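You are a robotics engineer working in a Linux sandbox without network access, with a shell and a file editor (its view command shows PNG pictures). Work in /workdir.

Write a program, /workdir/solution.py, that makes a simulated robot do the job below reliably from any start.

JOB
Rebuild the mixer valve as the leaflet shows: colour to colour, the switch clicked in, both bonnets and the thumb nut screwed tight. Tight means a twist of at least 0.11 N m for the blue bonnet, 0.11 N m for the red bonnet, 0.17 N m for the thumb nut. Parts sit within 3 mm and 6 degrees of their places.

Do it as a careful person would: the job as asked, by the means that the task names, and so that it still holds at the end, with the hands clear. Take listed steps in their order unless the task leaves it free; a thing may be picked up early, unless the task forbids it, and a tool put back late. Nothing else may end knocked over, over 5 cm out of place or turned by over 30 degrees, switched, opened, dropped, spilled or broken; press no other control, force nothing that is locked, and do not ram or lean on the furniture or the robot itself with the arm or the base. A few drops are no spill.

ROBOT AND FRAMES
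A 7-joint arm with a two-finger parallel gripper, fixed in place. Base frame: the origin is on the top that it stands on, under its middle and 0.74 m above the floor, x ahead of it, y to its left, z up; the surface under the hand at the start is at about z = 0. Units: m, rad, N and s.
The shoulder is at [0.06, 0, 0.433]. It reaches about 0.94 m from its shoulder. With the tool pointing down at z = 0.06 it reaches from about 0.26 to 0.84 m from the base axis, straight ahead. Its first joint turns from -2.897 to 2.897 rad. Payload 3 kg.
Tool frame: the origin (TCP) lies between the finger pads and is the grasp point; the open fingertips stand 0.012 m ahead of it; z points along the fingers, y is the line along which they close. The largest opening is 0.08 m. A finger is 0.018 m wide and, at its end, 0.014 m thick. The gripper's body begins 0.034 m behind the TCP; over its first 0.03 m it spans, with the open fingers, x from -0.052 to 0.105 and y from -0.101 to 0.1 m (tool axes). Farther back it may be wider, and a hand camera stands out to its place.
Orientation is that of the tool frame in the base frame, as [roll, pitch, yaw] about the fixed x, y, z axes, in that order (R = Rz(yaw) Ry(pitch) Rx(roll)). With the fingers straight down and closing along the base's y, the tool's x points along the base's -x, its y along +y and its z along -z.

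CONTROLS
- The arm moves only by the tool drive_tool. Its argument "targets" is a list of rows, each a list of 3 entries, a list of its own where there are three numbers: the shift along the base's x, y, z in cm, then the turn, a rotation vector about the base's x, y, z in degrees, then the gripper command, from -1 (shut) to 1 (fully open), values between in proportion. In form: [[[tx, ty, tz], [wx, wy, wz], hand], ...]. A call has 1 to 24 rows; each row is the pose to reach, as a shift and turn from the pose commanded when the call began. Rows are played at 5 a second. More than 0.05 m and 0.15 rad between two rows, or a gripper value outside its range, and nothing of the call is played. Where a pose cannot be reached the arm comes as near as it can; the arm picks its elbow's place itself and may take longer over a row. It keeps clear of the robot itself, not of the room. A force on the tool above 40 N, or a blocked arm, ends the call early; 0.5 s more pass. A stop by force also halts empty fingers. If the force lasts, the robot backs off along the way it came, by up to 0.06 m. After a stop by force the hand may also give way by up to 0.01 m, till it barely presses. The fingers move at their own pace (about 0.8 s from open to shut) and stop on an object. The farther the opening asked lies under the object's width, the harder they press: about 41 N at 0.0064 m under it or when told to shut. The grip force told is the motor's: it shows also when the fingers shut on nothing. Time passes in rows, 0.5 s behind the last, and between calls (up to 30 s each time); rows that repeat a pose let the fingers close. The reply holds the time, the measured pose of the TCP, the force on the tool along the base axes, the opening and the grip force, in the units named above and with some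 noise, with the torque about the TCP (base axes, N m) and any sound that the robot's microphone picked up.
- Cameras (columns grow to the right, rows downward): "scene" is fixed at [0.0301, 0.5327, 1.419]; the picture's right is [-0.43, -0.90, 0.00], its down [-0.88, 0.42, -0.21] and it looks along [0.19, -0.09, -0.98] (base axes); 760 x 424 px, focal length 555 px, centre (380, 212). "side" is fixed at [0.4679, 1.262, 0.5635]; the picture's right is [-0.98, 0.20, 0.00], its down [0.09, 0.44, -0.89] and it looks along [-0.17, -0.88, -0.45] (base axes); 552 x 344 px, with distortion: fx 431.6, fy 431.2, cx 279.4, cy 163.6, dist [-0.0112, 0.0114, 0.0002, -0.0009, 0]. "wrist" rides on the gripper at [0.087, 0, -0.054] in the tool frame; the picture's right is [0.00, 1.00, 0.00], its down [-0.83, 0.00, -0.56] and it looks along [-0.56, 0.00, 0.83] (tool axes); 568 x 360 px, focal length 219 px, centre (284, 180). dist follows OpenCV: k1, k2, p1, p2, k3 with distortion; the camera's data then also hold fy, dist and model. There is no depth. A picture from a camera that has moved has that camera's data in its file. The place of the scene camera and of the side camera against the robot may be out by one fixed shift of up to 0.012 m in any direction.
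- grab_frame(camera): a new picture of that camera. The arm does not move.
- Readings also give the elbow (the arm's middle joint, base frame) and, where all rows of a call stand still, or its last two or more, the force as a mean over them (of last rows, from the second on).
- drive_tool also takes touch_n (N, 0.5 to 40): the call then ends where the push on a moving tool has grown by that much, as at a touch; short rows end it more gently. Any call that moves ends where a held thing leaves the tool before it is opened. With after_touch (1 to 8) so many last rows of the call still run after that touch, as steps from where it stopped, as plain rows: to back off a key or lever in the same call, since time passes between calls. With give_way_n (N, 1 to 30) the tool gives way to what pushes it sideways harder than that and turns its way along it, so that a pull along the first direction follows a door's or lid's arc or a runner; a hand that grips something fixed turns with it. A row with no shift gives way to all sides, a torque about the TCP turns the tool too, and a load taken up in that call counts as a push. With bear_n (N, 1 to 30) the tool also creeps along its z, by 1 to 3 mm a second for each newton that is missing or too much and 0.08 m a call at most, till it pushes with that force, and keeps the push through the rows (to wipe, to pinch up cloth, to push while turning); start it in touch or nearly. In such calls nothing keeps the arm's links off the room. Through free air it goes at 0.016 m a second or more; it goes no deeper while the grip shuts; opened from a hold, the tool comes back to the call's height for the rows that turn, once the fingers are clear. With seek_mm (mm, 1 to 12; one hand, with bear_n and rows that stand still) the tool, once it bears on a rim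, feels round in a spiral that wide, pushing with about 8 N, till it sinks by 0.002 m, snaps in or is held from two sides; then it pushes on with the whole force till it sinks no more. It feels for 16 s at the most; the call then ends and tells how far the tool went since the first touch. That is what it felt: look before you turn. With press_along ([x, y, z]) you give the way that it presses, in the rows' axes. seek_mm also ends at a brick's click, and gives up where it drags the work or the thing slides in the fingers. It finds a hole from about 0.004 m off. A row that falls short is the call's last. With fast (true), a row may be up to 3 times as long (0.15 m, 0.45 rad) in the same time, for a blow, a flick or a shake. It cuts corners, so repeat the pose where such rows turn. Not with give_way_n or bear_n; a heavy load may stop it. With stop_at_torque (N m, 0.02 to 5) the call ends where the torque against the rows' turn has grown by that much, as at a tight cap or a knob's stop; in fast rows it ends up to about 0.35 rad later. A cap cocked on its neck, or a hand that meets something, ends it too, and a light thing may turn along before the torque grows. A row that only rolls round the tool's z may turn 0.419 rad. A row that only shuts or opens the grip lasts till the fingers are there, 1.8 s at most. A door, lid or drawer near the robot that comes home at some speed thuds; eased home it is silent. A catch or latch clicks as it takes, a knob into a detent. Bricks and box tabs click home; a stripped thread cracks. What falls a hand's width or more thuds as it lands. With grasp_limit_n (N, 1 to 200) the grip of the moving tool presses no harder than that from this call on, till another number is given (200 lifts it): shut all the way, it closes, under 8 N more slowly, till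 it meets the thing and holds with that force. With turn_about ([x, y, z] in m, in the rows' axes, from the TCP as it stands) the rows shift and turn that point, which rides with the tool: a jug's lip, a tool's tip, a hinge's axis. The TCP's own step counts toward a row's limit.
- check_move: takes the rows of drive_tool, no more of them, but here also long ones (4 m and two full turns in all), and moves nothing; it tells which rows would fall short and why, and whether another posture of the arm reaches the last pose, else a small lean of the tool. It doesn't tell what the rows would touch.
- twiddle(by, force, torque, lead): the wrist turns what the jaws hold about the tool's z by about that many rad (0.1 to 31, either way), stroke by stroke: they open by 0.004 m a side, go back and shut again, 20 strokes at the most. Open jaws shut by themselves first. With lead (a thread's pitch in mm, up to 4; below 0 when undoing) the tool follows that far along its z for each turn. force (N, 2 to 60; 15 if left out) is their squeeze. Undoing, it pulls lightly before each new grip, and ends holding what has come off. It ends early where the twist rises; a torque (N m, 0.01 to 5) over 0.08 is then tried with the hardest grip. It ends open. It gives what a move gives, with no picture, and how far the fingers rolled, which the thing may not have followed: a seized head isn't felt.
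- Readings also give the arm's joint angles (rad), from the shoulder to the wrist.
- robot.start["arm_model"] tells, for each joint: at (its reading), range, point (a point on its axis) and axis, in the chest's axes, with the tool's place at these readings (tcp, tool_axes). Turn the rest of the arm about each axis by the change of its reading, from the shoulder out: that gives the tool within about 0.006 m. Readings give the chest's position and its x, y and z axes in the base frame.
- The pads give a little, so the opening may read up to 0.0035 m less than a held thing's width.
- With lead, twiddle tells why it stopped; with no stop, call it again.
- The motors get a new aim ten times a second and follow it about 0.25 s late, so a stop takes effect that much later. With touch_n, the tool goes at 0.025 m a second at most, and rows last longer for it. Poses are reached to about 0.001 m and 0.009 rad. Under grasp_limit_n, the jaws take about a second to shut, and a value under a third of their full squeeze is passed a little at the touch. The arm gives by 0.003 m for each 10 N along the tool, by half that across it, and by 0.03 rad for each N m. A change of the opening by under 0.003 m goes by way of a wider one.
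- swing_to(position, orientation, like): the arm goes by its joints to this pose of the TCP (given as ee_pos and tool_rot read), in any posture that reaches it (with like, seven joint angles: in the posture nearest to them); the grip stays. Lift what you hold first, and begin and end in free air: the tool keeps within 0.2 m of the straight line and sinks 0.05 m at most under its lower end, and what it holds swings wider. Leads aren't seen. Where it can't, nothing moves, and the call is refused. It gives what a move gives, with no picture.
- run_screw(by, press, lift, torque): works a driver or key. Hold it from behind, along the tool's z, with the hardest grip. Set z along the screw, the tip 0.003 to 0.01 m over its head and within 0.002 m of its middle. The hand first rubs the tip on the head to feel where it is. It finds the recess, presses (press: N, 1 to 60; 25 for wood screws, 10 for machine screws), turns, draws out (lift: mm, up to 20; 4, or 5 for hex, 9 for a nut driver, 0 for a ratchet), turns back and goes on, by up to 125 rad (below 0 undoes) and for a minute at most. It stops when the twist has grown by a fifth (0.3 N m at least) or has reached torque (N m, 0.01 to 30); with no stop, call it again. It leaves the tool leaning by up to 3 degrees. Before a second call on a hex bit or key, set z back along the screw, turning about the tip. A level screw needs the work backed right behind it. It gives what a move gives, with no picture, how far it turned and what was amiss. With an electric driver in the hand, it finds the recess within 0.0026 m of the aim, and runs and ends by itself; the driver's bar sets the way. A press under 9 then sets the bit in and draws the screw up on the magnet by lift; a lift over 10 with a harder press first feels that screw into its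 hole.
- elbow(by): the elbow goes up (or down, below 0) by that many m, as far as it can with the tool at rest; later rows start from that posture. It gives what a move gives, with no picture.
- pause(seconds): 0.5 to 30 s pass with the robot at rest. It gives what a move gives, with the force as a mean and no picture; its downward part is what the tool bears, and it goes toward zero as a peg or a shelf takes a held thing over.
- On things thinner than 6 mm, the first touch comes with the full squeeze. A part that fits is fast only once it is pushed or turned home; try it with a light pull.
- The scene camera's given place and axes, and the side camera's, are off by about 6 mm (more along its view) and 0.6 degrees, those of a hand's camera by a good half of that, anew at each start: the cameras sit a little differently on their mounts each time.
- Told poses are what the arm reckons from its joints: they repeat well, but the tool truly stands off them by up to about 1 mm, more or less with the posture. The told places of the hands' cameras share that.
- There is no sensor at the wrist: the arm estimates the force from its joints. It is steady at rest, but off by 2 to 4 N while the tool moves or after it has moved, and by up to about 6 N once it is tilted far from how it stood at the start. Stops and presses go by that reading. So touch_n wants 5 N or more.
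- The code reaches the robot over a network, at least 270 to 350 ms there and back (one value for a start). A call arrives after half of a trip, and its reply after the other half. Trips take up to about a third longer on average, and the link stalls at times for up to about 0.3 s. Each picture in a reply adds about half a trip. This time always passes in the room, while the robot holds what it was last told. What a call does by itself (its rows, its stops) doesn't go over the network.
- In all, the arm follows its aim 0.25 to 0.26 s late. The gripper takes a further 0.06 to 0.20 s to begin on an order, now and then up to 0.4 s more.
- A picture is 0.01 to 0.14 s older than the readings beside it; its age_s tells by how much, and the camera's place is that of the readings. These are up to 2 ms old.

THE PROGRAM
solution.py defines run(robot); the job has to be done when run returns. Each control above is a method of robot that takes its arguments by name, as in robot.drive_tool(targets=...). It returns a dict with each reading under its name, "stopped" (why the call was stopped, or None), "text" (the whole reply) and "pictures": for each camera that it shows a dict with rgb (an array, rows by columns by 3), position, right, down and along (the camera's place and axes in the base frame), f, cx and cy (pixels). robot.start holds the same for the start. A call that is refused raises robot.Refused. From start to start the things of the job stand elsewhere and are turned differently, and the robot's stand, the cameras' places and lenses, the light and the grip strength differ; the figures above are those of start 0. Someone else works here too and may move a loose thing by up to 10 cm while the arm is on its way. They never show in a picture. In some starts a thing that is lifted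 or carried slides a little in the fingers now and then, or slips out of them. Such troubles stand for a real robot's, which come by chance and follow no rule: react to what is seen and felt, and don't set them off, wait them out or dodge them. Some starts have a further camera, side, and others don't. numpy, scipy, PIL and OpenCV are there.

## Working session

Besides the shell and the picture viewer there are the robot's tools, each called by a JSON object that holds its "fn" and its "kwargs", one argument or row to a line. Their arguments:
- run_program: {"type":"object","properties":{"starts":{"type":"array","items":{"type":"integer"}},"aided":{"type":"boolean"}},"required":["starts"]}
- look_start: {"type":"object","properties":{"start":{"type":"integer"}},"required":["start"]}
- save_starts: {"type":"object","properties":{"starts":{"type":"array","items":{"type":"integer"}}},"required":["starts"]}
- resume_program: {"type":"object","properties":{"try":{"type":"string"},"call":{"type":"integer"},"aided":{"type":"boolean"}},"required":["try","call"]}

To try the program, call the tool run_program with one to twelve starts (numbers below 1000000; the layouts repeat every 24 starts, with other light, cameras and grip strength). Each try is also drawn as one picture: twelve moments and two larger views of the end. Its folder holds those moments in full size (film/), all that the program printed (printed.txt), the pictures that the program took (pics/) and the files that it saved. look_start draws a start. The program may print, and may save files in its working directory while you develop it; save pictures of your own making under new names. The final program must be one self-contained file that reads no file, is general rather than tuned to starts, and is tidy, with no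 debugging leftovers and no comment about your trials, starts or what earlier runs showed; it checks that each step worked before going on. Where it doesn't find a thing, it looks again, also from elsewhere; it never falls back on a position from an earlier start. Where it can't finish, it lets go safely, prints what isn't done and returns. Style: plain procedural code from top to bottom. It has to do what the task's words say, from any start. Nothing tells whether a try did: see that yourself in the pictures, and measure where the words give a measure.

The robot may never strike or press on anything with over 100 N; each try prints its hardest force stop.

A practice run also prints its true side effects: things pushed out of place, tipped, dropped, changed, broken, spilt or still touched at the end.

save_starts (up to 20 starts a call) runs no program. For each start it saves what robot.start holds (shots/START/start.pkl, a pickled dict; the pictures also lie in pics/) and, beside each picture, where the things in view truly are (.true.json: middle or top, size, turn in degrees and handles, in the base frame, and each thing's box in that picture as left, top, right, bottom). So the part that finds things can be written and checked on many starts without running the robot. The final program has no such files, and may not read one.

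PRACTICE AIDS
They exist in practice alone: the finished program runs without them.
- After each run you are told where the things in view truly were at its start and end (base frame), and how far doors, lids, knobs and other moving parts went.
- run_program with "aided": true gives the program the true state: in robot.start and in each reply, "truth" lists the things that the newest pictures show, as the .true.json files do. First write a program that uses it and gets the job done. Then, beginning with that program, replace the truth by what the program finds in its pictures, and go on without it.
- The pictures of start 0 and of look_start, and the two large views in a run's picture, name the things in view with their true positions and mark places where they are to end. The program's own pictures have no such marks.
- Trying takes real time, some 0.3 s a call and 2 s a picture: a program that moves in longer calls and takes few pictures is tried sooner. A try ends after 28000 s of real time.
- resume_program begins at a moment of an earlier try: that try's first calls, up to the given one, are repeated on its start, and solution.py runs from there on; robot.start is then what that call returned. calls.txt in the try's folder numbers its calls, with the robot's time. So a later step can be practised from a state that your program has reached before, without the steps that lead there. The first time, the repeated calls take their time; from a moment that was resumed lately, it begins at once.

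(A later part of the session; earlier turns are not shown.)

View /workdir/tmp/a.png

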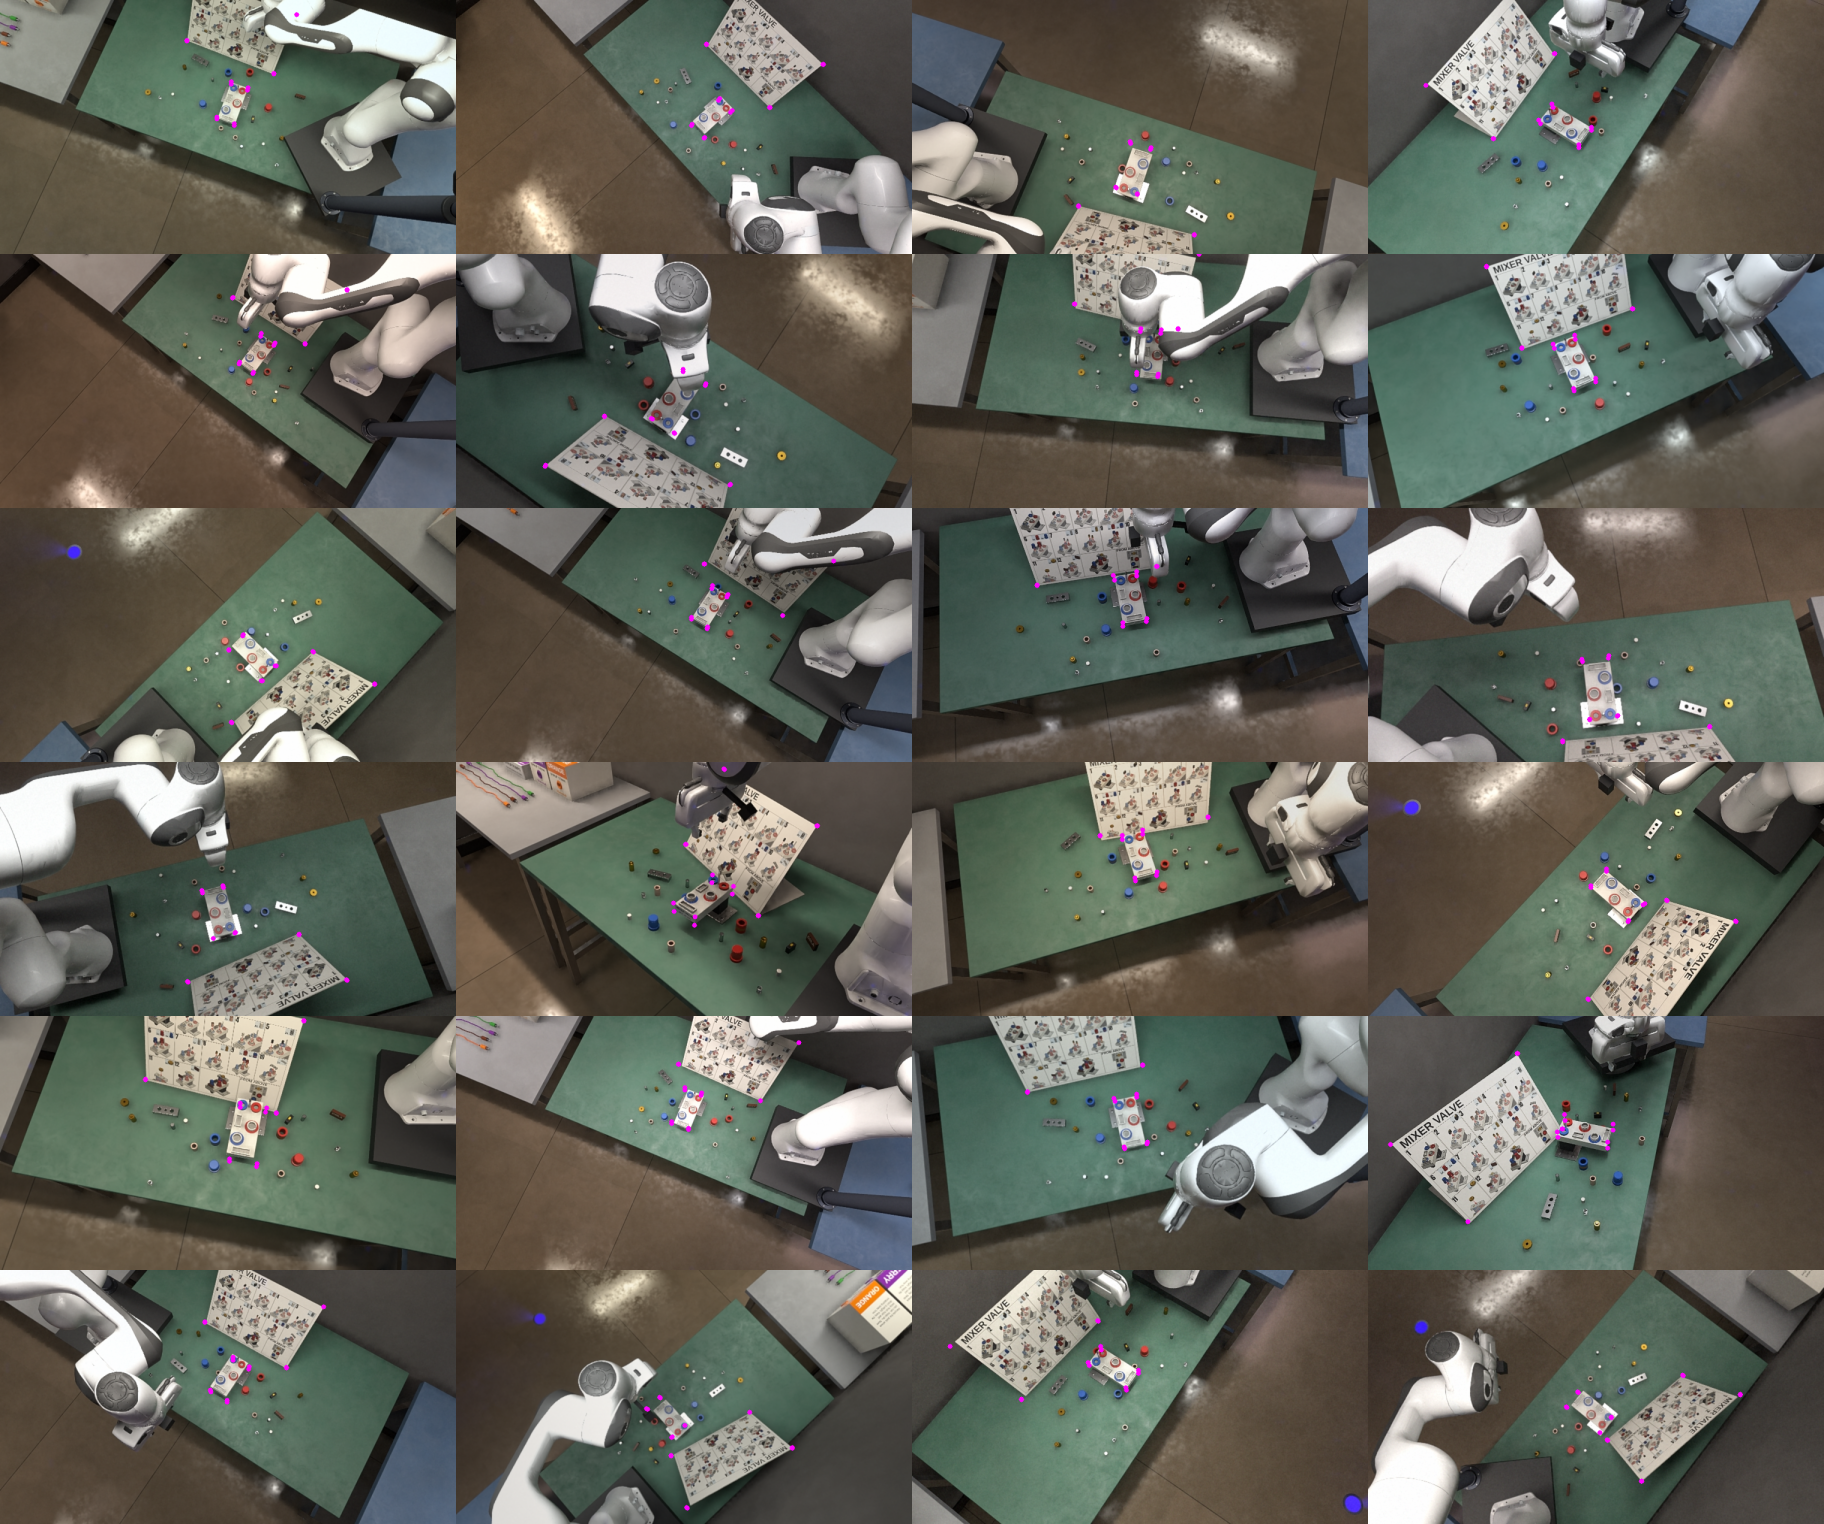

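```bash
cd /workdir; ls -la . src tools tmp runs; cat src/1_head.py
```

```text
.:
total 72
drwxr-xr-x 10 agent agent  4096 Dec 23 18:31 .
drwxr-xr-x 22 root  root   4096 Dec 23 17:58 ..
drwxr-xr-x  2 agent agent  4096 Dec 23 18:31 __pycache__
drwxr-xr-x  2 agent agent  4096 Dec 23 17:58 pics
drwxr-xr-x  7 agent agent  4096 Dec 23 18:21 runs
drwxr-xr-x 26 agent agent  4096 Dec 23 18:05 shots
-rw-r--r--  1 agent agent 27986 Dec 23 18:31 solution.py
drwxr-xr-x  2 agent agent  4096 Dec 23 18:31 src
drwxr-xr-x  3 agent agent  4096 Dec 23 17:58 start0
drwxr-xr-x  2 agent agent  4096 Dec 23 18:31 tmp
drwxr-xr-x  3 agent agent  4096 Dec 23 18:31 tools

runs:
total 28
drwxr-xr-x  7 agent agent 4096 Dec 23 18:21 .
drwxr-xr-x 10 agent agent 4096 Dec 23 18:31 ..
drwxr-xr-x  3 agent agent 4096 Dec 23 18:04 002_start1
drwxr-xr-x  4 agent agent 4096 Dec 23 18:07 004_start0
drwxr-xr-x  4 agent agent 4096 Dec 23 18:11 005_start0
drwxr-xr-x  4 agent agent 4096 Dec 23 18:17 006_start0
drwxr-xr-x  4 agent agent 4096 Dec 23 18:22 007_start7

src:
total 44
drwxr-xr-x  2 agent agent 4096 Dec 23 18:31 .
drwxr-xr-x 10 agent agent 4096 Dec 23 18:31 ..
-rw-r--r--  1 agent agent 8630 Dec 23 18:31 1_head.py
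-rw-r--r--  1 agent agent 8949 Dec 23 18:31 2_arm.py
-rw-r--r--  1 agent agent 7041 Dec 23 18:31 3_see.py
-rw-r--r--  1 agent agent 3366 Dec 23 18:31 4_room.py

tmp:
total 19140
drwxr-xr-x  2 agent agent    4096 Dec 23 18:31 .
drwxr-xr-x 10 agent agent    4096 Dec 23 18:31 ..
-rw-r--r--  1 agent agent 3861615 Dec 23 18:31 a.png
-rw-r--r--  1 agent agent 3828748 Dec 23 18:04 all_scene.png
-rw-r--r--  1 agent agent 3855643 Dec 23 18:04 all_side.png
-rw-r--r--  1 agent agent 4025479 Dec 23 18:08 all_wrist.png
-rw-r--r--  1 agent agent 3984608 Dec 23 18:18 b.png
-rw-r--r--  1 agent agent    4767 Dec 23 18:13 ba0.py
-rw-r--r--  1 agent agent    5278 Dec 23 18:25 ba1.py
-rw-r--r--  1 agent agent    5306 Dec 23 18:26 ba2.py
-rw-r--r--  1 agent agent    1337 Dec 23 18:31 t1.py

tools:
total 36
drwxr-xr-x  3 agent agent 4096 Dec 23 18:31 .
drwxr-xr-x 10 agent agent 4096 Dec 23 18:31 ..
drwxr-xr-x  2 agent agent 4096 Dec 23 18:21 __pycache__
-rwxr-xr-x  1 agent agent  159 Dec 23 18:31 build.sh
-rw-r--r--  1 agent agent  733 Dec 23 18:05 cam.py
-rw-r--r--  1 agent agent 3112 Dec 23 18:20 dev.py
-rw-r--r--  1 agent agent 1873 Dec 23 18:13 eng0.py
-rw-r--r--  1 agent agent  241 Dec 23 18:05 truth.py
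-rw-r--r--  1 agent agent  265 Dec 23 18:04 zoom.py
"""Rebuild the mixer valve as its leaflet shows.

The hand camera finds the valve body, the leaflet and the loose parts by fitting their
known shapes to the edges in its pictures. Each part is then fetched, measured in the
fingers, fitted by touch and looked at again. Lengths are in mm, poses are 4 x 4 matrices.
"""
import itertools
from types import SimpleNamespace

import cv2
import numpy as np
from scipy.optimize import linear_sum_assignment
from scipy.spatial.transform import Rotation

W = SimpleNamespace()  # what is known about the robot and the bench
UP = np.array([0.0, 0.0, 1.0])


class Trouble(Exception):
    """A step did not work."""


# ---------------------------------------------------------------- poses

def pose(x=0.0, y=0.0, z=0.0, yaw=0.0):
    c, s = np.cos(yaw), np.sin(yaw)
    return np.array([[c, -s, 0, x], [s, c, 0, y], [0, 0, 1, z], [0, 0, 0, 1.0]])


def motion(six):
    """The pose for a shift (first three numbers) and a rotation vector (last three)."""
    T = pose(*six[:3])
    T[:3, :3] = cv2.Rodrigues(np.array(six[3:], float))[0]
    return T


def inverse(T):
    return np.linalg.inv(T)


def carry(T, points):
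    return np.asarray(points) @ T[:3, :3].T + T[:3, 3]


def shifted(T, shift):
    return pose(*shift) @ T


def yaw_of(T):
    return np.arctan2(T[1, 0], T[0, 0])


def turn_between(A, B):
    return Rotation.from_matrix(B[:3, :3] @ A[:3, :3].T).as_rotvec()


def apart(A, B):
    return np.linalg.norm(A[:3, 3] - B[:3, 3])


def unit(v):
    return v / np.linalg.norm(v, axis=-1, keepdims=True)


def hand_pose(point, yaw, lean=0.0):
    """Fingers down, the camera toward yaw; a lean above 0 lifts the camera's side."""
    return pose(*point, yaw) @ np.diag([1.0, -1, -1, 1]) @ motion([0, 0, 0, 0, lean, 0])


# ---------------------------------------------------------------- shapes

def rod(radius, z0, z1, bore=0.0, x=0.0, y=0.0):
    return ("rod", x, y, z0, z1, radius, bore)


def box(x0, x1, y0, y1, z0, z1):
    return ("box", np.array([x0, y0, z0], float), np.array([x1, y1, z1], float))


def socket(x, y, half_x, half_y, height, wall=3.0):
    x0, x1, y0, y1 = x - half_x, x + half_x, y - half_y, y + half_y
    return [box(x0 - wall, x0, y0 - wall, y1 + wall, 0, height), box(x1, x1 + wall, y0 - wall, y1 + wall, 0, height),
            box(x0, x1, y0 - wall, y0, 0, height), box(x0, x1, y1, y1 + wall, 0, height)]


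# The valve's frame lies on its top face at the foot of the stud, x toward the red side.
DECK = 90.0
RING = {"red": (19.5, 0.0), "blue": (-19.5, 0.0)}
NECK = {"red": (17.0, -58.0), "blue": (-17.0, -100.1)}
SWITCH_SOCKET = (-22.0, -48.0)
TILE_SOCKET = (0.0, -133.1)
VALVE_MARKS = ([rod(14.9, 0, 7, 6.65, *at) for at in RING.values()]
               + [rod(13.1, 0, 10.55, 10.0, *at) for at in NECK.values()]
               + [rod(19.3, -0.1, 0.05, 0, *at) for at in NECK.values()]
               + socket(*SWITCH_SOCKET, 6.45, 14.5, 6.5) + socket(*TILE_SOCKET, 22.5, 5.5, 7.7))
VALVE = VALVE_MARKS + [box(-38, 38, -144, 22, -30, 0), rod(3.5, 0, 62), box(-25, 25, -42, 16, -DECK, -30),
                       box(-60, 60, -48, 28, -DECK, 6 - DECK), rod(16, -DECK + 25, -30, 0, 0, -115)]

# The leaflet's frame lies in the middle of its lower edge, z up the sheet, y into it.
LEAFLET_HALF, LEAFLET_HEIGHT, LEAFLET_LEAN = 215.0, 300.0, np.radians(30)
LEAFLET = [box(-LEAFLET_HALF, LEAFLET_HALF, 0, 3, 0, LEAFLET_HEIGHT)]

PLATE = [box(-187, 157, -122, 222, 68, 100), rod(135, 0, 68)]
COLUMN = [rod(78, 100, 430, 0, 60, 0), box(-95, 60, -95, 95, 100, 240), rod(35, 100, 1500, 0, -140, 172)]

SHAPES = {
    "switch": [box(-14, 14, -6, 6, 0, 22), box(-4, 4, -3, 3, 22, 23.5)],
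    "sleeve": [rod(9.5, 0, 30, 6.7)],
    "piston": [rod(6, 0, 18)],
    "spring": [rod(5.8, 0, 18, 4.2)],
    "bonnet": [rod(16.5, 0, 12), rod(13.5, 12, 40)],
    "core": [rod(6, 0, 30)],
    "tube": [rod(8.4, 0, 32), rod(4.5, 32, 38)],
    "coil": [rod(15, 0, 32, 9)],
    "yoke": [box(-39, 39, -13, 13, 12, 17), box(-39, -36, -13, 13, 0, 12), box(36, 39, -13, 13, 0, 12)],
    "nut": [rod(12.5, 0, 14, 3)],
    "tile": [box(-22, 22, -5, 5, 0, 28)],
}


def finger_shape(opening):
    g = opening / 2
    right = [(9, g, g + 14, -7, 12), (10, g + 4, g + 21, -20, -7), (11, g + 11, g + 27, -34, -20)]
    return ([box(-x, x, y0, y1, z0, z1) for x, y0, y1, z0, z1 in right]
            + [box(-x, x, -y1, -y0, z0, z1) for x, y0, y1, z0, z1 in right])


PALM = [box(-21, 21, -101, 101, -60, -34), box(-27, 27, -102, 102, -105, -60), box(-52, -27, -16, 16, -82, -44),
        box(72, 104, -15, 15, -80, -49), box(27, 72, -5, 5, -92, -68), box(-36, 36, -88, 100, -138, -105)]


def distance_to(shape, P):
    """How far the points lie outside a shape (below 0: inside); bores count as filled."""
    best = np.full(len(P), np.inf)
    for solid in shape:
        if solid[0] == "box":
            d = np.maximum(solid[1] - P, P - solid[2])
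        else:
            _, x, y, z0, z1, radius, _ = solid
            d = np.c_[np.hypot(P[:, 0] - x, P[:, 1] - y) - radius, np.maximum(z0 - P[:, 2], P[:, 2] - z1)]
        best = np.minimum(best, np.linalg.norm(np.maximum(d, 0), axis=1) + np.minimum(d.max(1), 0))
    return best


def skin(shape, step):
    """Points all over the outside of a shape."""
    points = []
    for solid in shape:
        if solid[0] == "box":
            axes = [np.linspace(a, b, int((b - a) / step) + 2) for a, b in zip(solid[1], solid[2])]
            grid = np.stack(np.meshgrid(*axes), -1).reshape(-1, 3)
            points.append(grid[((grid == solid[1]) | (grid == solid[2])).any(1)])
        else:
            _, x, y, z0, z1, radius, _ = solid
            a, z = np.meshgrid(np.linspace(0, 2 * np.pi, int(6.3 * radius / step) + 7)[1:],
                               np.linspace(z0, z1, int((z1 - z0) / step) + 2))
            points.append(np.c_[x + radius * np.cos(a.ravel()), y + radius * np.sin(a.ravel()), z.ravel()])
    return np.vstack(points)


def hidden_by(shape, P, eye, skip=0.12):
    """Which points have a solid of the shape between them and the eye."""
    D = eye - P
    D[np.abs(D) < 1e-9] = 1e-9
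    hidden = np.zeros(len(P), bool)
    for solid in shape:
        if solid[0] == "box":
            a, b = (solid[1] + skip - P) / D, (solid[2] - skip - P) / D
            hidden |= np.maximum(np.minimum(a, b).max(1), 0) < np.minimum(np.maximum(a, b).min(1), 1)
            continue
        _, x, y, z0, z1, radius, bore = solid
        if z1 - z0 < 2 * skip:
            continue
        a, b = (z0 + skip - P[:, 2]) / D[:, 2], (z1 - skip - P[:, 2]) / D[:, 2]
        px, py = P[:, 0] - x, P[:, 1] - y
        dd = D[:, 0] ** 2 + D[:, 1] ** 2
        middle = -(px * D[:, 0] + py * D[:, 1]) / dd
        miss = px ** 2 + py ** 2 - middle ** 2 * dd
        outer = np.sqrt(np.maximum((radius - skip) ** 2 - miss, 0) / dd)
        inner = np.sqrt(np.maximum((bore + skip) ** 2 * (bore > 0) - miss, 0) / dd)
        enter = np.maximum(np.maximum(np.minimum(a, b), middle - outer), 0)
        leave = np.minimum(np.minimum(np.maximum(a, b), middle + outer), 1)
        hidden |= (enter < leave) & ((enter < middle - inner) | (leave > middle + inner))
    return hidden


def edges_of(shape, eye, step):
    """Points on the rims, corners and flanks of a shape as seen from the eye, with their tangents."""
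    points, tangents, lines = [], [], []
    for solid in shape:
        if solid[0] == "box":
            corners = [np.where(k, solid[2], solid[1]) for k in itertools.product((0, 1), repeat=3)]
            lines += [(corners[i], corners[i | k]) for i in range(8) for k in (1, 2, 4) if not i & k]
            continue
        _, x, y, z0, z1, radius, bore = solid
        for r, z in itertools.product((radius, bore), (z0, z1) if z1 - z0 > 0.5 else (z1,)):
            a = np.linspace(0, 2 * np.pi, int(6.3 * r / step), endpoint=False)
            points.append(np.c_[x + r * np.cos(a), y + r * np.sin(a), z + 0 * a])
            tangents.append(np.c_[-np.sin(a), np.cos(a), 0 * a])
        reach = np.hypot(eye[0] - x, eye[1] - y)
        if reach > radius:
            for a in np.arctan2(eye[1] - y, eye[0] - x) + np.arccos(radius / reach) * np.array([-1, 1]):
                foot = np.array([x + radius * np.cos(a), y + radius * np.sin(a), z0])
                lines.append((foot, foot + UP * (z1 - z0)))
    for a, b in lines:
        count = int(np.linalg.norm(b - a) / step) - 1
        if count > 1:
            points.append(a + (b - a) * (np.arange(count)[:, None] + 1) / (count + 1))
            tangents.append(np.tile(unit(b - a), (count, 1)))
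    return np.vstack(points), np.vstack(tangents)
```

```bash
cd /workdir; cat src/2_arm.py
```

```text
# ---------------------------------------------------------------- the arm's model

def learn_arm(start):
    model, chest = start["arm_model"], np.array(start["chest position"])
    W.joint_zero = np.array(model["at"])
    W.joint_range = np.array(model["range"]) + [0.06, -0.06]
    W.joint_range[3, 0] = 0.52  # the elbow never straightens fully
    W.joint_points = (np.array(model["point"]) + chest) * 1000
    W.joint_axes = unit(np.array(model["axis"]))
    W.tool_zero = pose(*(np.array(model["tcp"]) + chest) * 1000)
    W.tool_zero[:3, :3] = Rotation.from_matrix(np.array(model["tool_axes"]).T).as_matrix()
    W.shoulder = W.joint_points[0]


def forward(Q):
    """Tool poses, joint places and joint axes for rows of joint angles."""
    R, t = np.tile(np.eye(3), (len(Q), 1, 1)), np.zeros((len(Q), 3))
    points, axes = [], []
    for j, (point, axis) in enumerate(zip(W.joint_points, W.joint_axes)):
        points.append(R @ point + t)
        axes.append(R @ axis)
        K, a = np.cross(np.eye(3), axis), (Q[:, j] - W.joint_zero[j])[:, None, None]
        R = R @ (np.eye(3) + np.sin(a) * K + (1 - np.cos(a)) * (K @ K))
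        t = points[-1] - R @ point
    T = np.tile(np.eye(4), (len(Q), 1, 1))
    T[:, :3, :3], T[:, :3, 3] = R, t
    return T @ W.tool_zero, np.stack(points, 1), np.stack(axes, 1)


def bearing(point):
    return np.arctan2(point[..., 1] - W.shoulder[1], point[..., 0] - W.shoulder[0])


def span(point):
    return np.hypot(point[..., 1] - W.shoulder[1], point[..., 0] - W.shoulder[0])


def postures(T, seed=None):
    """Elbow-up joint angles for tool poses, and which of the poses they reach."""
    T = np.array(T)
    if seed is None:
        Q = np.tile([0, 0.5, 0, 2.1, 0, 0.6, 0], (len(T), 1))
        Q[:, 0] = bearing(T[:, :3, 3])
        Q[:, 6] = (Q[:, 0] + np.pi - np.arctan2(T[:, 0, 1], -T[:, 1, 1]) + 3.93) % (2 * np.pi) - 3.93
    else:
        Q = np.broadcast_to(seed, (len(T), 7)).copy()
    for step in range(45 if seed is None else 20):
        now, points, axes = forward(Q)
        turn = Rotation.from_matrix(T[:, :3, :3] @ now[:, :3, :3].transpose(0, 2, 1)).as_rotvec()
        error = np.c_[(T - now)[:, :3, 3] / 200, turn]
        J = np.concatenate([np.cross(axes, now[:, None, :3, 3] - points) / 200, axes], 2)
        back = J @ np.linalg.inv(J.transpose(0, 2, 1) @ J + 4e-4 * np.eye(6))
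        ease = -Q * [0, 0, 0.5, 0, 0.05, 0, 0] * (seed is None and step < 35)
        change = ease + np.einsum("nij,nj->ni", back, error - np.einsum("nij,ni->nj", J, ease))
        change *= np.minimum(1, 0.4 / (np.abs(change).max(1, keepdims=True) + 1e-9))
        Q = np.clip(Q + change, *W.joint_range.T)
    return Q, (np.linalg.norm(error, axis=1) < 0.004) & (np.abs(Q[:, 2]) < 1.0)


def hand_points(opening):
    points = [skin(finger_shape(opening), 7), skin(PALM, 11)]
    if W.held is not None:
        points.append(carry(W.grip, skin(W.held.shape, 7)))
    return np.vstack(points)


def clearance(T, Q, points, things, enough=30.0):
    """For each pose, the least room between the hand or wrist and the bench, the stand or the things."""
    T = np.array(T)
    _, joints, axes = forward(Q)
    wrist, elbow, across = joints[:, 5], joints[:, 3], axes[:, 5]
    balls = [(T[:, :3, 3] - T[:, :3, 2] * back, 46) for back in (145, 180, 220)]
    balls += [(wrist + across * side, 56) for side in (-55, 0, 55)]
    balls += [(wrist + (elbow - wrist) * k + across * side, 52) for k in (0.2, 0.4, 0.7) for side in (-45, 45)]
    cloud = np.concatenate([points @ T[:, :3, :3].transpose(0, 2, 1) + T[:, None, :3, 3],
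                            np.stack([centre for centre, _ in balls], 1)], 1).astype(np.float32)
    radii = np.tile(np.r_[np.zeros(len(points)), [radius for _, radius in balls]], len(T))
    flat = cloud.reshape(-1, 3)
    low = flat[:, 2] - radii
    room = np.minimum(low + 2, enough)
    for thing in W.stand + things:
        lo, hi = bounds(thing)
        near = np.flatnonzero(low < hi[2] + enough)
        for k in (0, 1):
            near = near[np.abs(flat[near, k] - (lo[k] + hi[k]) / 2) - radii[near] < (hi[k] - lo[k]) / 2 + enough]
        if len(near):
            gap = distance_to(thing.shape, carry(inverse(thing.pose), flat[near])) - radii[near] - thing.berth
            room[near] = np.minimum(room[near], gap)
    return room.reshape(len(T), -1).min(1)


def bounds(thing):
    corners = carry(thing.pose, thing.hull)
    return corners.min(0), corners.max(0)


def make_thing(name, shape, T, berth=0.0, **more):
    """Something in the room; the hand gives it a further berth of so many mm."""
    return SimpleNamespace(name=name, shape=shape, pose=T, berth=berth, hull=skin(shape, 1e4 if berth else 6), **more)


def all_things(but=None):
    return [t for t in W.fixtures + W.fitted + W.loose if t is not but and t is not W.held]


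# ---------------------------------------------------------------- moving

def note(reply):
    """Take over the readings of a reply."""
    W.tool = pose(*np.array(reply["ee_pos"]) * 1000)
    W.tool[:3, :3] = Rotation.from_euler("xyz", reply["tool_rot"]).as_matrix()
    W.joints = np.array(reply["joint angles"])
    W.width = reply["grip_width"] * 1000
    W.force = np.array(reply["contact_force"])
    W.reply = reply
    return reply["stopped"]


def rows_to(goal, start=None, step=45.0):
    start = W.tool if start is None else start
    count = int(max(apart(start, goal) / step, np.linalg.norm(turn_between(start, goal)) / 0.14)) + 1
    first, last = ([(T - W.tool)[:3, 3] / 10, np.degrees(turn_between(W.tool, T))] for T in (start, goal))
    return [[list(a + (b - a) * (i + 1) / count) for a, b in zip(first, last)] + [W.opening / 40 - 1]
            for i in range(count)]


def move(goal, step=45.0, rest=0, **more):
    """Drive the tool straight to a pose; tells why it stopped short, if it did."""
    rows = rows_to(goal, step=step)
    return note(W.robot.drive_tool(targets=rows + rows[-1:] * rest, **more))


def set_fingers(opening):
    W.opening = float(np.clip(opening, 0, 80))
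    return note(W.robot.drive_tool(targets=[[[0, 0, 0], [0, 0, 0], W.opening / 40 - 1]]))


def swing_is_clear(a, b, points, things, margin):
    count = int(np.abs((b - a) * [1, 1, 0.5, 0.8, 0.4, 0.4, 0.2]).sum() * 30) + 4
    Q = a + (b - a) * np.linspace(0, 1, count)[:, None]
    T = forward(Q)[0]
    path = T[:, :3, 3]
    off_line = np.linalg.norm(path - np.linspace(path[0], path[-1], count), axis=1)
    if off_line.max() > 150 or path[:, 2].min() < min(path[0, 2], path[-1, 2]) - 35:
        return False
    room = clearance(T, Q, points, things)
    from_ends = np.abs(Q - a).max(1), np.abs(Q - b).max(1)
    needed = np.minimum(room[0] + 25 * from_ends[0], room[-1] + 25 * from_ends[1]) - 2
    return bool((room >= np.minimum(needed, margin)).all())


def plan_swings(goal):
    """Joint angles to pass on the way to a posture, with room all along."""
    points, things = hand_points(max(W.opening, W.width)), all_things()
    if swing_is_clear(W.joints, goal, points, things, 18):
        return [goal]
    seeds, raised = [], []
    for share, height in itertools.product((0, 0.25, 0.5, 0.75, 1), (150, 200, 260, 350)):
        seeds.append(W.joints + (goal - W.joints) * share)
        T = forward(seeds[-1][None])[0][0]
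        out = np.clip(span(T[:3, 3]), 150 + height * 0.5, 820 - height * 0.3)
        T[:2, 3] = W.shoulder[:2] + unit(T[:2, 3] - W.shoulder[:2]) * out
        T[2, 3] = max(T[2, 3], height)
        raised.append(T)
    Q, reached = postures(raised, np.array(seeds))
    vias = list(Q[reached & (clearance(raised, Q, points, things) > 18)])
    nodes = [W.joints] + vias + [goal]
    routes = [(0, *middle, len(nodes) - 1) for n in (1, 2) for middle in itertools.permutations(range(1, len(nodes) - 1), n)]
    routes.sort(key=lambda route: sum(1 + np.linalg.norm(nodes[i] - nodes[j]) for i, j in itertools.pairwise(route)))
    clear = {}
    for route in routes:
        for leg in sorted(itertools.pairwise(route), key=lambda leg: clear.get(leg, True)):
            if leg not in clear:
                clear[leg] = swing_is_clear(nodes[leg[0]], nodes[leg[1]], points, things, 18)
            if not clear[leg]:
                break
        else:
            return [nodes[i] for i in route[1:]]
    raise Trouble("no clear way for the arm")


def travel(goal, joints):
    """Swing the arm round everything to a pose in free air."""
    legs = plan_swings(joints)
    for q in legs:
        T = goal if q is legs[-1] else forward(q[None])[0][0]
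        try:
            stopped = note(W.robot.swing_to(position=list(T[:3, 3] / 1000), like=list(q),
                                            orientation=list(Rotation.from_matrix(T[:3, :3]).as_euler("xyz"))))
        except W.robot.Refused as refusal:
            raise Trouble(f"the arm can't swing there: {refusal}")
        if stopped:
            raise Trouble(f"the arm stopped on its way: {stopped}")
```

```bash
cd /workdir; cat src/3_see.py src/4_room.py; cat tools/build.sh tools/cam.py tools/truth.py
```

```text
# ---------------------------------------------------------------- pictures

MOUNT = np.array([[0, -0.8269, -0.5623, 87], [1, 0, 0, 0], [0, -0.5623, 0.8269, -54], [0, 0, 0, 1]])
LEVER = 100.0  # turns enter the fits in hundredths of a radian, which moves things about as much as 1 mm


def make_view(picture, on_hand=True):
    told = pose(*np.array(picture["position"]) * 1000)
    told[:3, :3] = Rotation.from_matrix(np.c_[picture["right"], picture["down"], picture["along"]]).as_matrix()
    rgb = cv2.GaussianBlur(np.asarray(picture["rgb"], np.float32), (0, 0), 0.5)
    grain = np.median(np.linalg.norm(rgb[:, 2:] - rgb[:, :-2], axis=2)) / 2
    return SimpleNamespace(rgb=rgb, told=told, grain=grain, f=picture["f"], on_hand=on_hand, width=W.width,
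                           centre=np.array([picture["cx"], picture["cy"]]) - 0.5, tool=told @ inverse(MOUNT))


def look():
    view = make_view(W.robot.grab_frame(camera="wrist")["pictures"]["wrist"])
    W.tool = view.tool
    return view


def camera_of(view):
    return view.told @ W.mount_error if view.on_hand else view.told


def project(view, points, frame=np.eye(4)):
    """Pixels of points that are given in some frame."""
    q = carry(inverse(camera_of(view)) @ frame, points)
    return q[..., :2] / np.maximum(q[..., 2:], 1.0) * view.f + view.centre


def on_level(view, pixels, z):
    camera = camera_of(view)
    pixels = np.atleast_2d(pixels)
    rays = np.c_[(pixels - view.centre) / view.f, np.ones(len(pixels))] @ camera[:3, :3].T
    return camera[:3, 3] + rays * (z - camera[2, 3]) / np.minimum(rays[:, 2:], -1e-3)


def in_picture(view, pixels, border=3):
    height, width = view.rgb.shape[:2]
    return (pixels >= border).all(-1) & (pixels < np.array([width, height]) - border - 1).all(-1)


def sample(image, pixels, how=cv2.INTER_LINEAR):
    """Image values at a two-dimensional array of pixels; 0 outside."""
    return cv2.remap(image, np.ascontiguousarray(pixels, np.float32), None, how)


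def out_of_sight(view, points, things):
    """Which points of the room are behind the fingers or behind one of the things."""
    eye = camera_of(view)[:3, 3]
    hidden = ~in_picture(view, project(view, points))
    screens = [(thing.shape, thing.pose, 0.12) for thing in things if overlaps(thing, points, eye)]
    for shape, T, skip in screens + [(finger_shape(view.width), view.tool, -0.5)] * view.on_hand:
        back = inverse(T)
        hidden |= hidden_by(shape, carry(back, points), carry(back, eye), skip)
    return hidden


def overlaps(thing, points, eye):
    """Whether a thing may stand between the eye and the points."""
    lo, hi = bounds(thing)
    share = np.clip((hi[2] - points[:, 2]) / (eye[2] - points[:, 2]), 0, 1)[:, None]
    swept = np.vstack([points, points + (eye - points) * share])
    return bool((swept.max(0) > lo).all() and (swept.min(0) < hi).all())


def colours(view):
    """Maps from 0 to 1 of how red, blue, pale and bench-green each pixel is."""
    r, g, b = (view.rgb[..., k] for k in range(3))
    top = view.rgb.max(2) + 12
    pale = np.clip((view.rgb.min(2) / top - 0.5) * 6, 0, 1) * np.clip((r / (g + 1) - 0.85) * 10, 0, 1)
    return SimpleNamespace(red=np.clip((r - g) / top * 5 - 1.2, 0, 1), blue=np.clip(((b - r) * 0.5 + (b - g)) / top * 4 - 0.8, 0, 1),
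                           pale=pale * np.clip(top / np.percentile(top, 98) * 4 - 1.2, 0, 1),
                           green=np.clip((g - r) / top * 8, 0, 1) * (g > b * 0.9))


# ---------------------------------------------------------------- fitting shapes to edges

def seen_edges(view, shape, T, things, step, screens=()):
    """The edge points of a shape at a pose that a view shows, and the directions across them in the picture."""
    eye = carry(inverse(T), camera_of(view)[:3, 3])
    points, tangents = edges_of(shape, eye, step)
    keep = ~hidden_by(list(shape) + list(screens), points, eye)
    keep[keep] = ~out_of_sight(view, carry(T, points[keep]), things)
    points, tangents = points[keep], tangents[keep]
    along = unit(project(view, points + tangents * 0.1, T) - project(view, points, T) + 1e-9)
    return points, along[:, ::-1] * [-1, 1]


def contrast_across(view, pixels, normals, reach):
    """Offsets across the edges, and the change of colour at each offset."""
    offsets = np.arange(-reach - 1, reach + 1.01, 0.25)
    line = pixels[:, None] + normals[:, None] * offsets[:, None]
    aside = (normals[:, ::-1] * [-0.8, 0.8])[:, None]
    profile = sum(sample(view.rgb, line + k * aside, cv2.INTER_CUBIC) for k in (-1, 0, 1)) / 3
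    return offsets[2:-2], np.linalg.norm(profile[:, 4:] - profile[:, :-4], axis=2)


def find_edges(view, pixels, normals, reach):
    """The nearest clear edge across each pixel, and how sure it is (0 to 1)."""
    offsets, change = contrast_across(view, pixels, normals, reach)
    peaks = change[:, 1:-1] * ((change[:, 1:-1] >= change[:, 2:]) & (change[:, 1:-1] > change[:, :-2]))
    sure = peaks ** 2 / (peaks ** 2 + (4 * view.grain) ** 2)
    best = (sure * peaks ** 0.3 * np.exp(-0.5 * (offsets[1:-1] / reach) ** 2)).argmax(1)
    rows = np.arange(len(pixels))
    a, b, c = (change[rows, best + k] for k in range(3))
    found = offsets[best + 1] + 0.125 * np.clip((a - c) / np.minimum(a - 2 * b + c, -1e-6), -1, 1)
    return pixels + normals * found[:, None], sure[rows, best]


def fit(views, shape, place, spread, things, reaches=(3, 2, 1.3, 1), step=1.5, screens=(), first=None):
    """Adjust numbers, each about 0 within its spread, till place(numbers, view) lays the shape on the edges.

    Returns the numbers and the share of the shape's outline that the pictures bear out.
    """
    x = np.zeros(len(spread)) if first is None else np.array(first, float)
    prior, match = np.diag(0.6 / np.square(spread)), 0.0
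    for reach in reaches:
        found = []
        for view in views:
            points, normals = seen_edges(view, shape, place(x, view), things, step, screens)
            if len(points) > 5:
                found.append((view, points, normals, *find_edges(view, project(view, points, place(x, view)), normals, reach)))
        if not found:
            return x, 0.0

        def misfit(y):
            return np.concatenate([((project(v, p, place(y, v)) - e) * n).sum(1) for v, p, n, e, _ in found])

        sure = np.concatenate([f[4] for f in found])
        error = misfit(x)
        J = np.stack([(misfit(x + 0.01 * e) - error) / 0.01 for e in np.eye(len(x))], 1)
        for _ in range(3):
            weight = sure / (1 + (error / (0.35 * reach)) ** 2)
            change = -np.linalg.solve(J.T @ (J * weight[:, None]) + prior, J.T @ (weight * error) + prior @ x)
            x, error = x + change, error + J @ change
        match = float(np.mean(sure * np.exp(-0.5 * (error / 0.6) ** 2)))
    return x, match


def nudge(x, which):
    """The small motion whose numbers (0 to 2 shifts, 3 to 5 turns) are those named in which."""
    six = np.zeros(6)
    six[list(which)] = x
    return motion(six / [1, 1, 1, LEVER, LEVER, LEVER])


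# ---------------------------------------------------------------- finding the valve and the leaflet

def spot_valve(view, around, half):
    """The best place for the body's four coloured rings in a picture, and a score from 0 to 1."""
    cell = 2.0
    ticks = np.arange(-half, half, cell)
    grid = np.stack(np.meshgrid(ticks + around[0], ticks + around[1], [DECK + 3]), -1)[:, :, 0]
    pixels, tint = project(view, grid), colours(view)
    r = np.hypot(*np.mgrid[-11:12, -11:12]) * cell
    maps = {}
    for colour, (part, inner, outer) in itertools.product(("red", "blue"), (("ring", 8, 14), ("neck", 14, 19))):
        band, core = (r >= inner) & (r <= outer), r < inner - 3
        maps[colour, part] = cv2.filter2D(sample(getattr(tint, colour), pixels), -1, band / band.sum() - 0.3 * core / core.sum())
    pale = cv2.blur(sample(tint.pale, pixels), (5, 5))
    ring = maps["red", "ring"]
    rows, columns = np.nonzero((ring > 0.15) & (ring > cv2.dilate(ring, np.ones((7, 7))) - 0.15))
    if not len(rows):
        return np.eye(4), 0.0
    yaws = np.radians(np.arange(0, 360, 1.5))
    c, s = np.cos(yaws), np.sin(yaws)

    def at(image, x, y):
        dx, dy = (x - RING["red"][0]) / cell, y / cell
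        return np.maximum(sample(image, np.stack([columns[:, None] + c * dx - s * dy, rows[:, None] + s * dx + c * dy], -1)), 0)

    score = np.mean([at(pale, x, y) for x, y in ((20, -100), (20, -115), (0, -27), (25, -27), (-22, -73))], 0) + 0.05
    for colour in RING:
        score = score * at(maps[colour, "ring"], *RING[colour]) * at(maps[colour, "neck"], *NECK[colour])
    i, k = np.unravel_index(score.argmax(), score.shape)
    return pose(*grid[rows[i], columns[i], :2], DECK, yaws[k]) @ pose(-RING["red"][0]), float(score.max() ** 0.2)


def leaflet_pose(x, y, yaw):
    return pose(x, y, 0, yaw) @ motion([0, 0, 0, -LEAFLET_LEAN, 0, 0])


def spot_leaflet(views):
    """The place at which the leaflet's rim is palest against what lies round it."""
    across, up = np.linspace(-1, 1, 9) * (LEAFLET_HALF - 20), np.linspace(20, LEAFLET_HEIGHT - 20, 6)
    rim = np.array([(x, 0, z) for x in across for z in (0, LEAFLET_HEIGHT)] + [(k * LEAFLET_HALF, 0, z) for k in (-1, 1) for z in up])
    outward = np.array([(0, 0, k) for _ in across for k in (-1, 1)] + [(k, 0, 0) for k in (-1, 1) for _ in up])
    pales = [cv2.blur(colours(view).pale, (3, 3)) for view in views]
    best, score = np.r_[W.valve.pose[:2, 3], yaw_of(W.valve.pose)], 0.0
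    for half, cell, half_turn, turn in ((420, 24, 1.0, 0.1), (36, 8, 0.15, 0.03), (10, 2.5, 0.04, 0.01)):
        ticks = np.arange(-half, half + 1, cell)
        shifts = np.stack(np.meshgrid(ticks + best[0], ticks + best[1], [0]), -1).reshape(-1, 1, 3)
        found = []
        for yaw in best[2] + np.arange(-half_turn, half_turn + 1e-6, turn):
            inside, outside = (carry(leaflet_pose(0, 0, yaw), rim + k * outward * cell * 1.2) + shifts for k in (-1, 1))
            total = 0
            for view, pale in zip(views, pales):
                a, b = project(view, inside), project(view, outside)
                total = total + ((sample(pale, a) - sample(pale, b)) * in_picture(view, a) * in_picture(view, b)).mean(1)
            found.append((total.max() / len(views), *shifts[total.argmax(), 0, :2], yaw))
        score, *best = max(found)
    return leaflet_pose(*best), score


#!/bin/bash
# build.sh [extra dev file]: join the pieces into solution.py
cd /workdir; cat src/[0-9]*.py "$@" > solution.py; python3 -m py_compile solution.py
import numpy as np,json,pickle
def ray(c,u,v):
    d=np.array(c['along'])+np.array(c['right'])*(u-c['cx'])/c['f']+np.array(c['down'])*(v-c['cy'])/c.get('fy',c['f'])
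    return np.array(c['position']),d/np.linalg.norm(d)
def onz(c,u,v,z):
    p,d=ray(c,u,v); return p+d*(z-p[2])/d[2]
def proj(c,P):
    q=np.asarray(P)-np.array(c['position']); z=q@np.array(c['along'])
    return np.stack([c['cx']+c['f']*(q@np.array(c['right']))/z,c['cy']+c.get('fy',c['f'])*(q@np.array(c['down']))/z],-1)
def tri(obs):
    A=np.zeros((3,3));b=np.zeros(3)
    for c,u,v in obs:
        p,d=ray(c,u,v); M=np.eye(3)-np.outer(d,d); A+=M;b+=M@p
    return np.linalg.solve(A,b)
def start(s): return pickle.load(open(f'/workdir/shots/{s}/start.pkl','rb'))
import json,glob,pickle
def things(s):
    out={}
    for f in glob.glob(f'/workdir/shots/{s}/pics/*.true.json'):
        for t in json.load(open(f))['things']:
            out[(t['name'],tuple(t['centre']))]=t
    return list(out.values())
```

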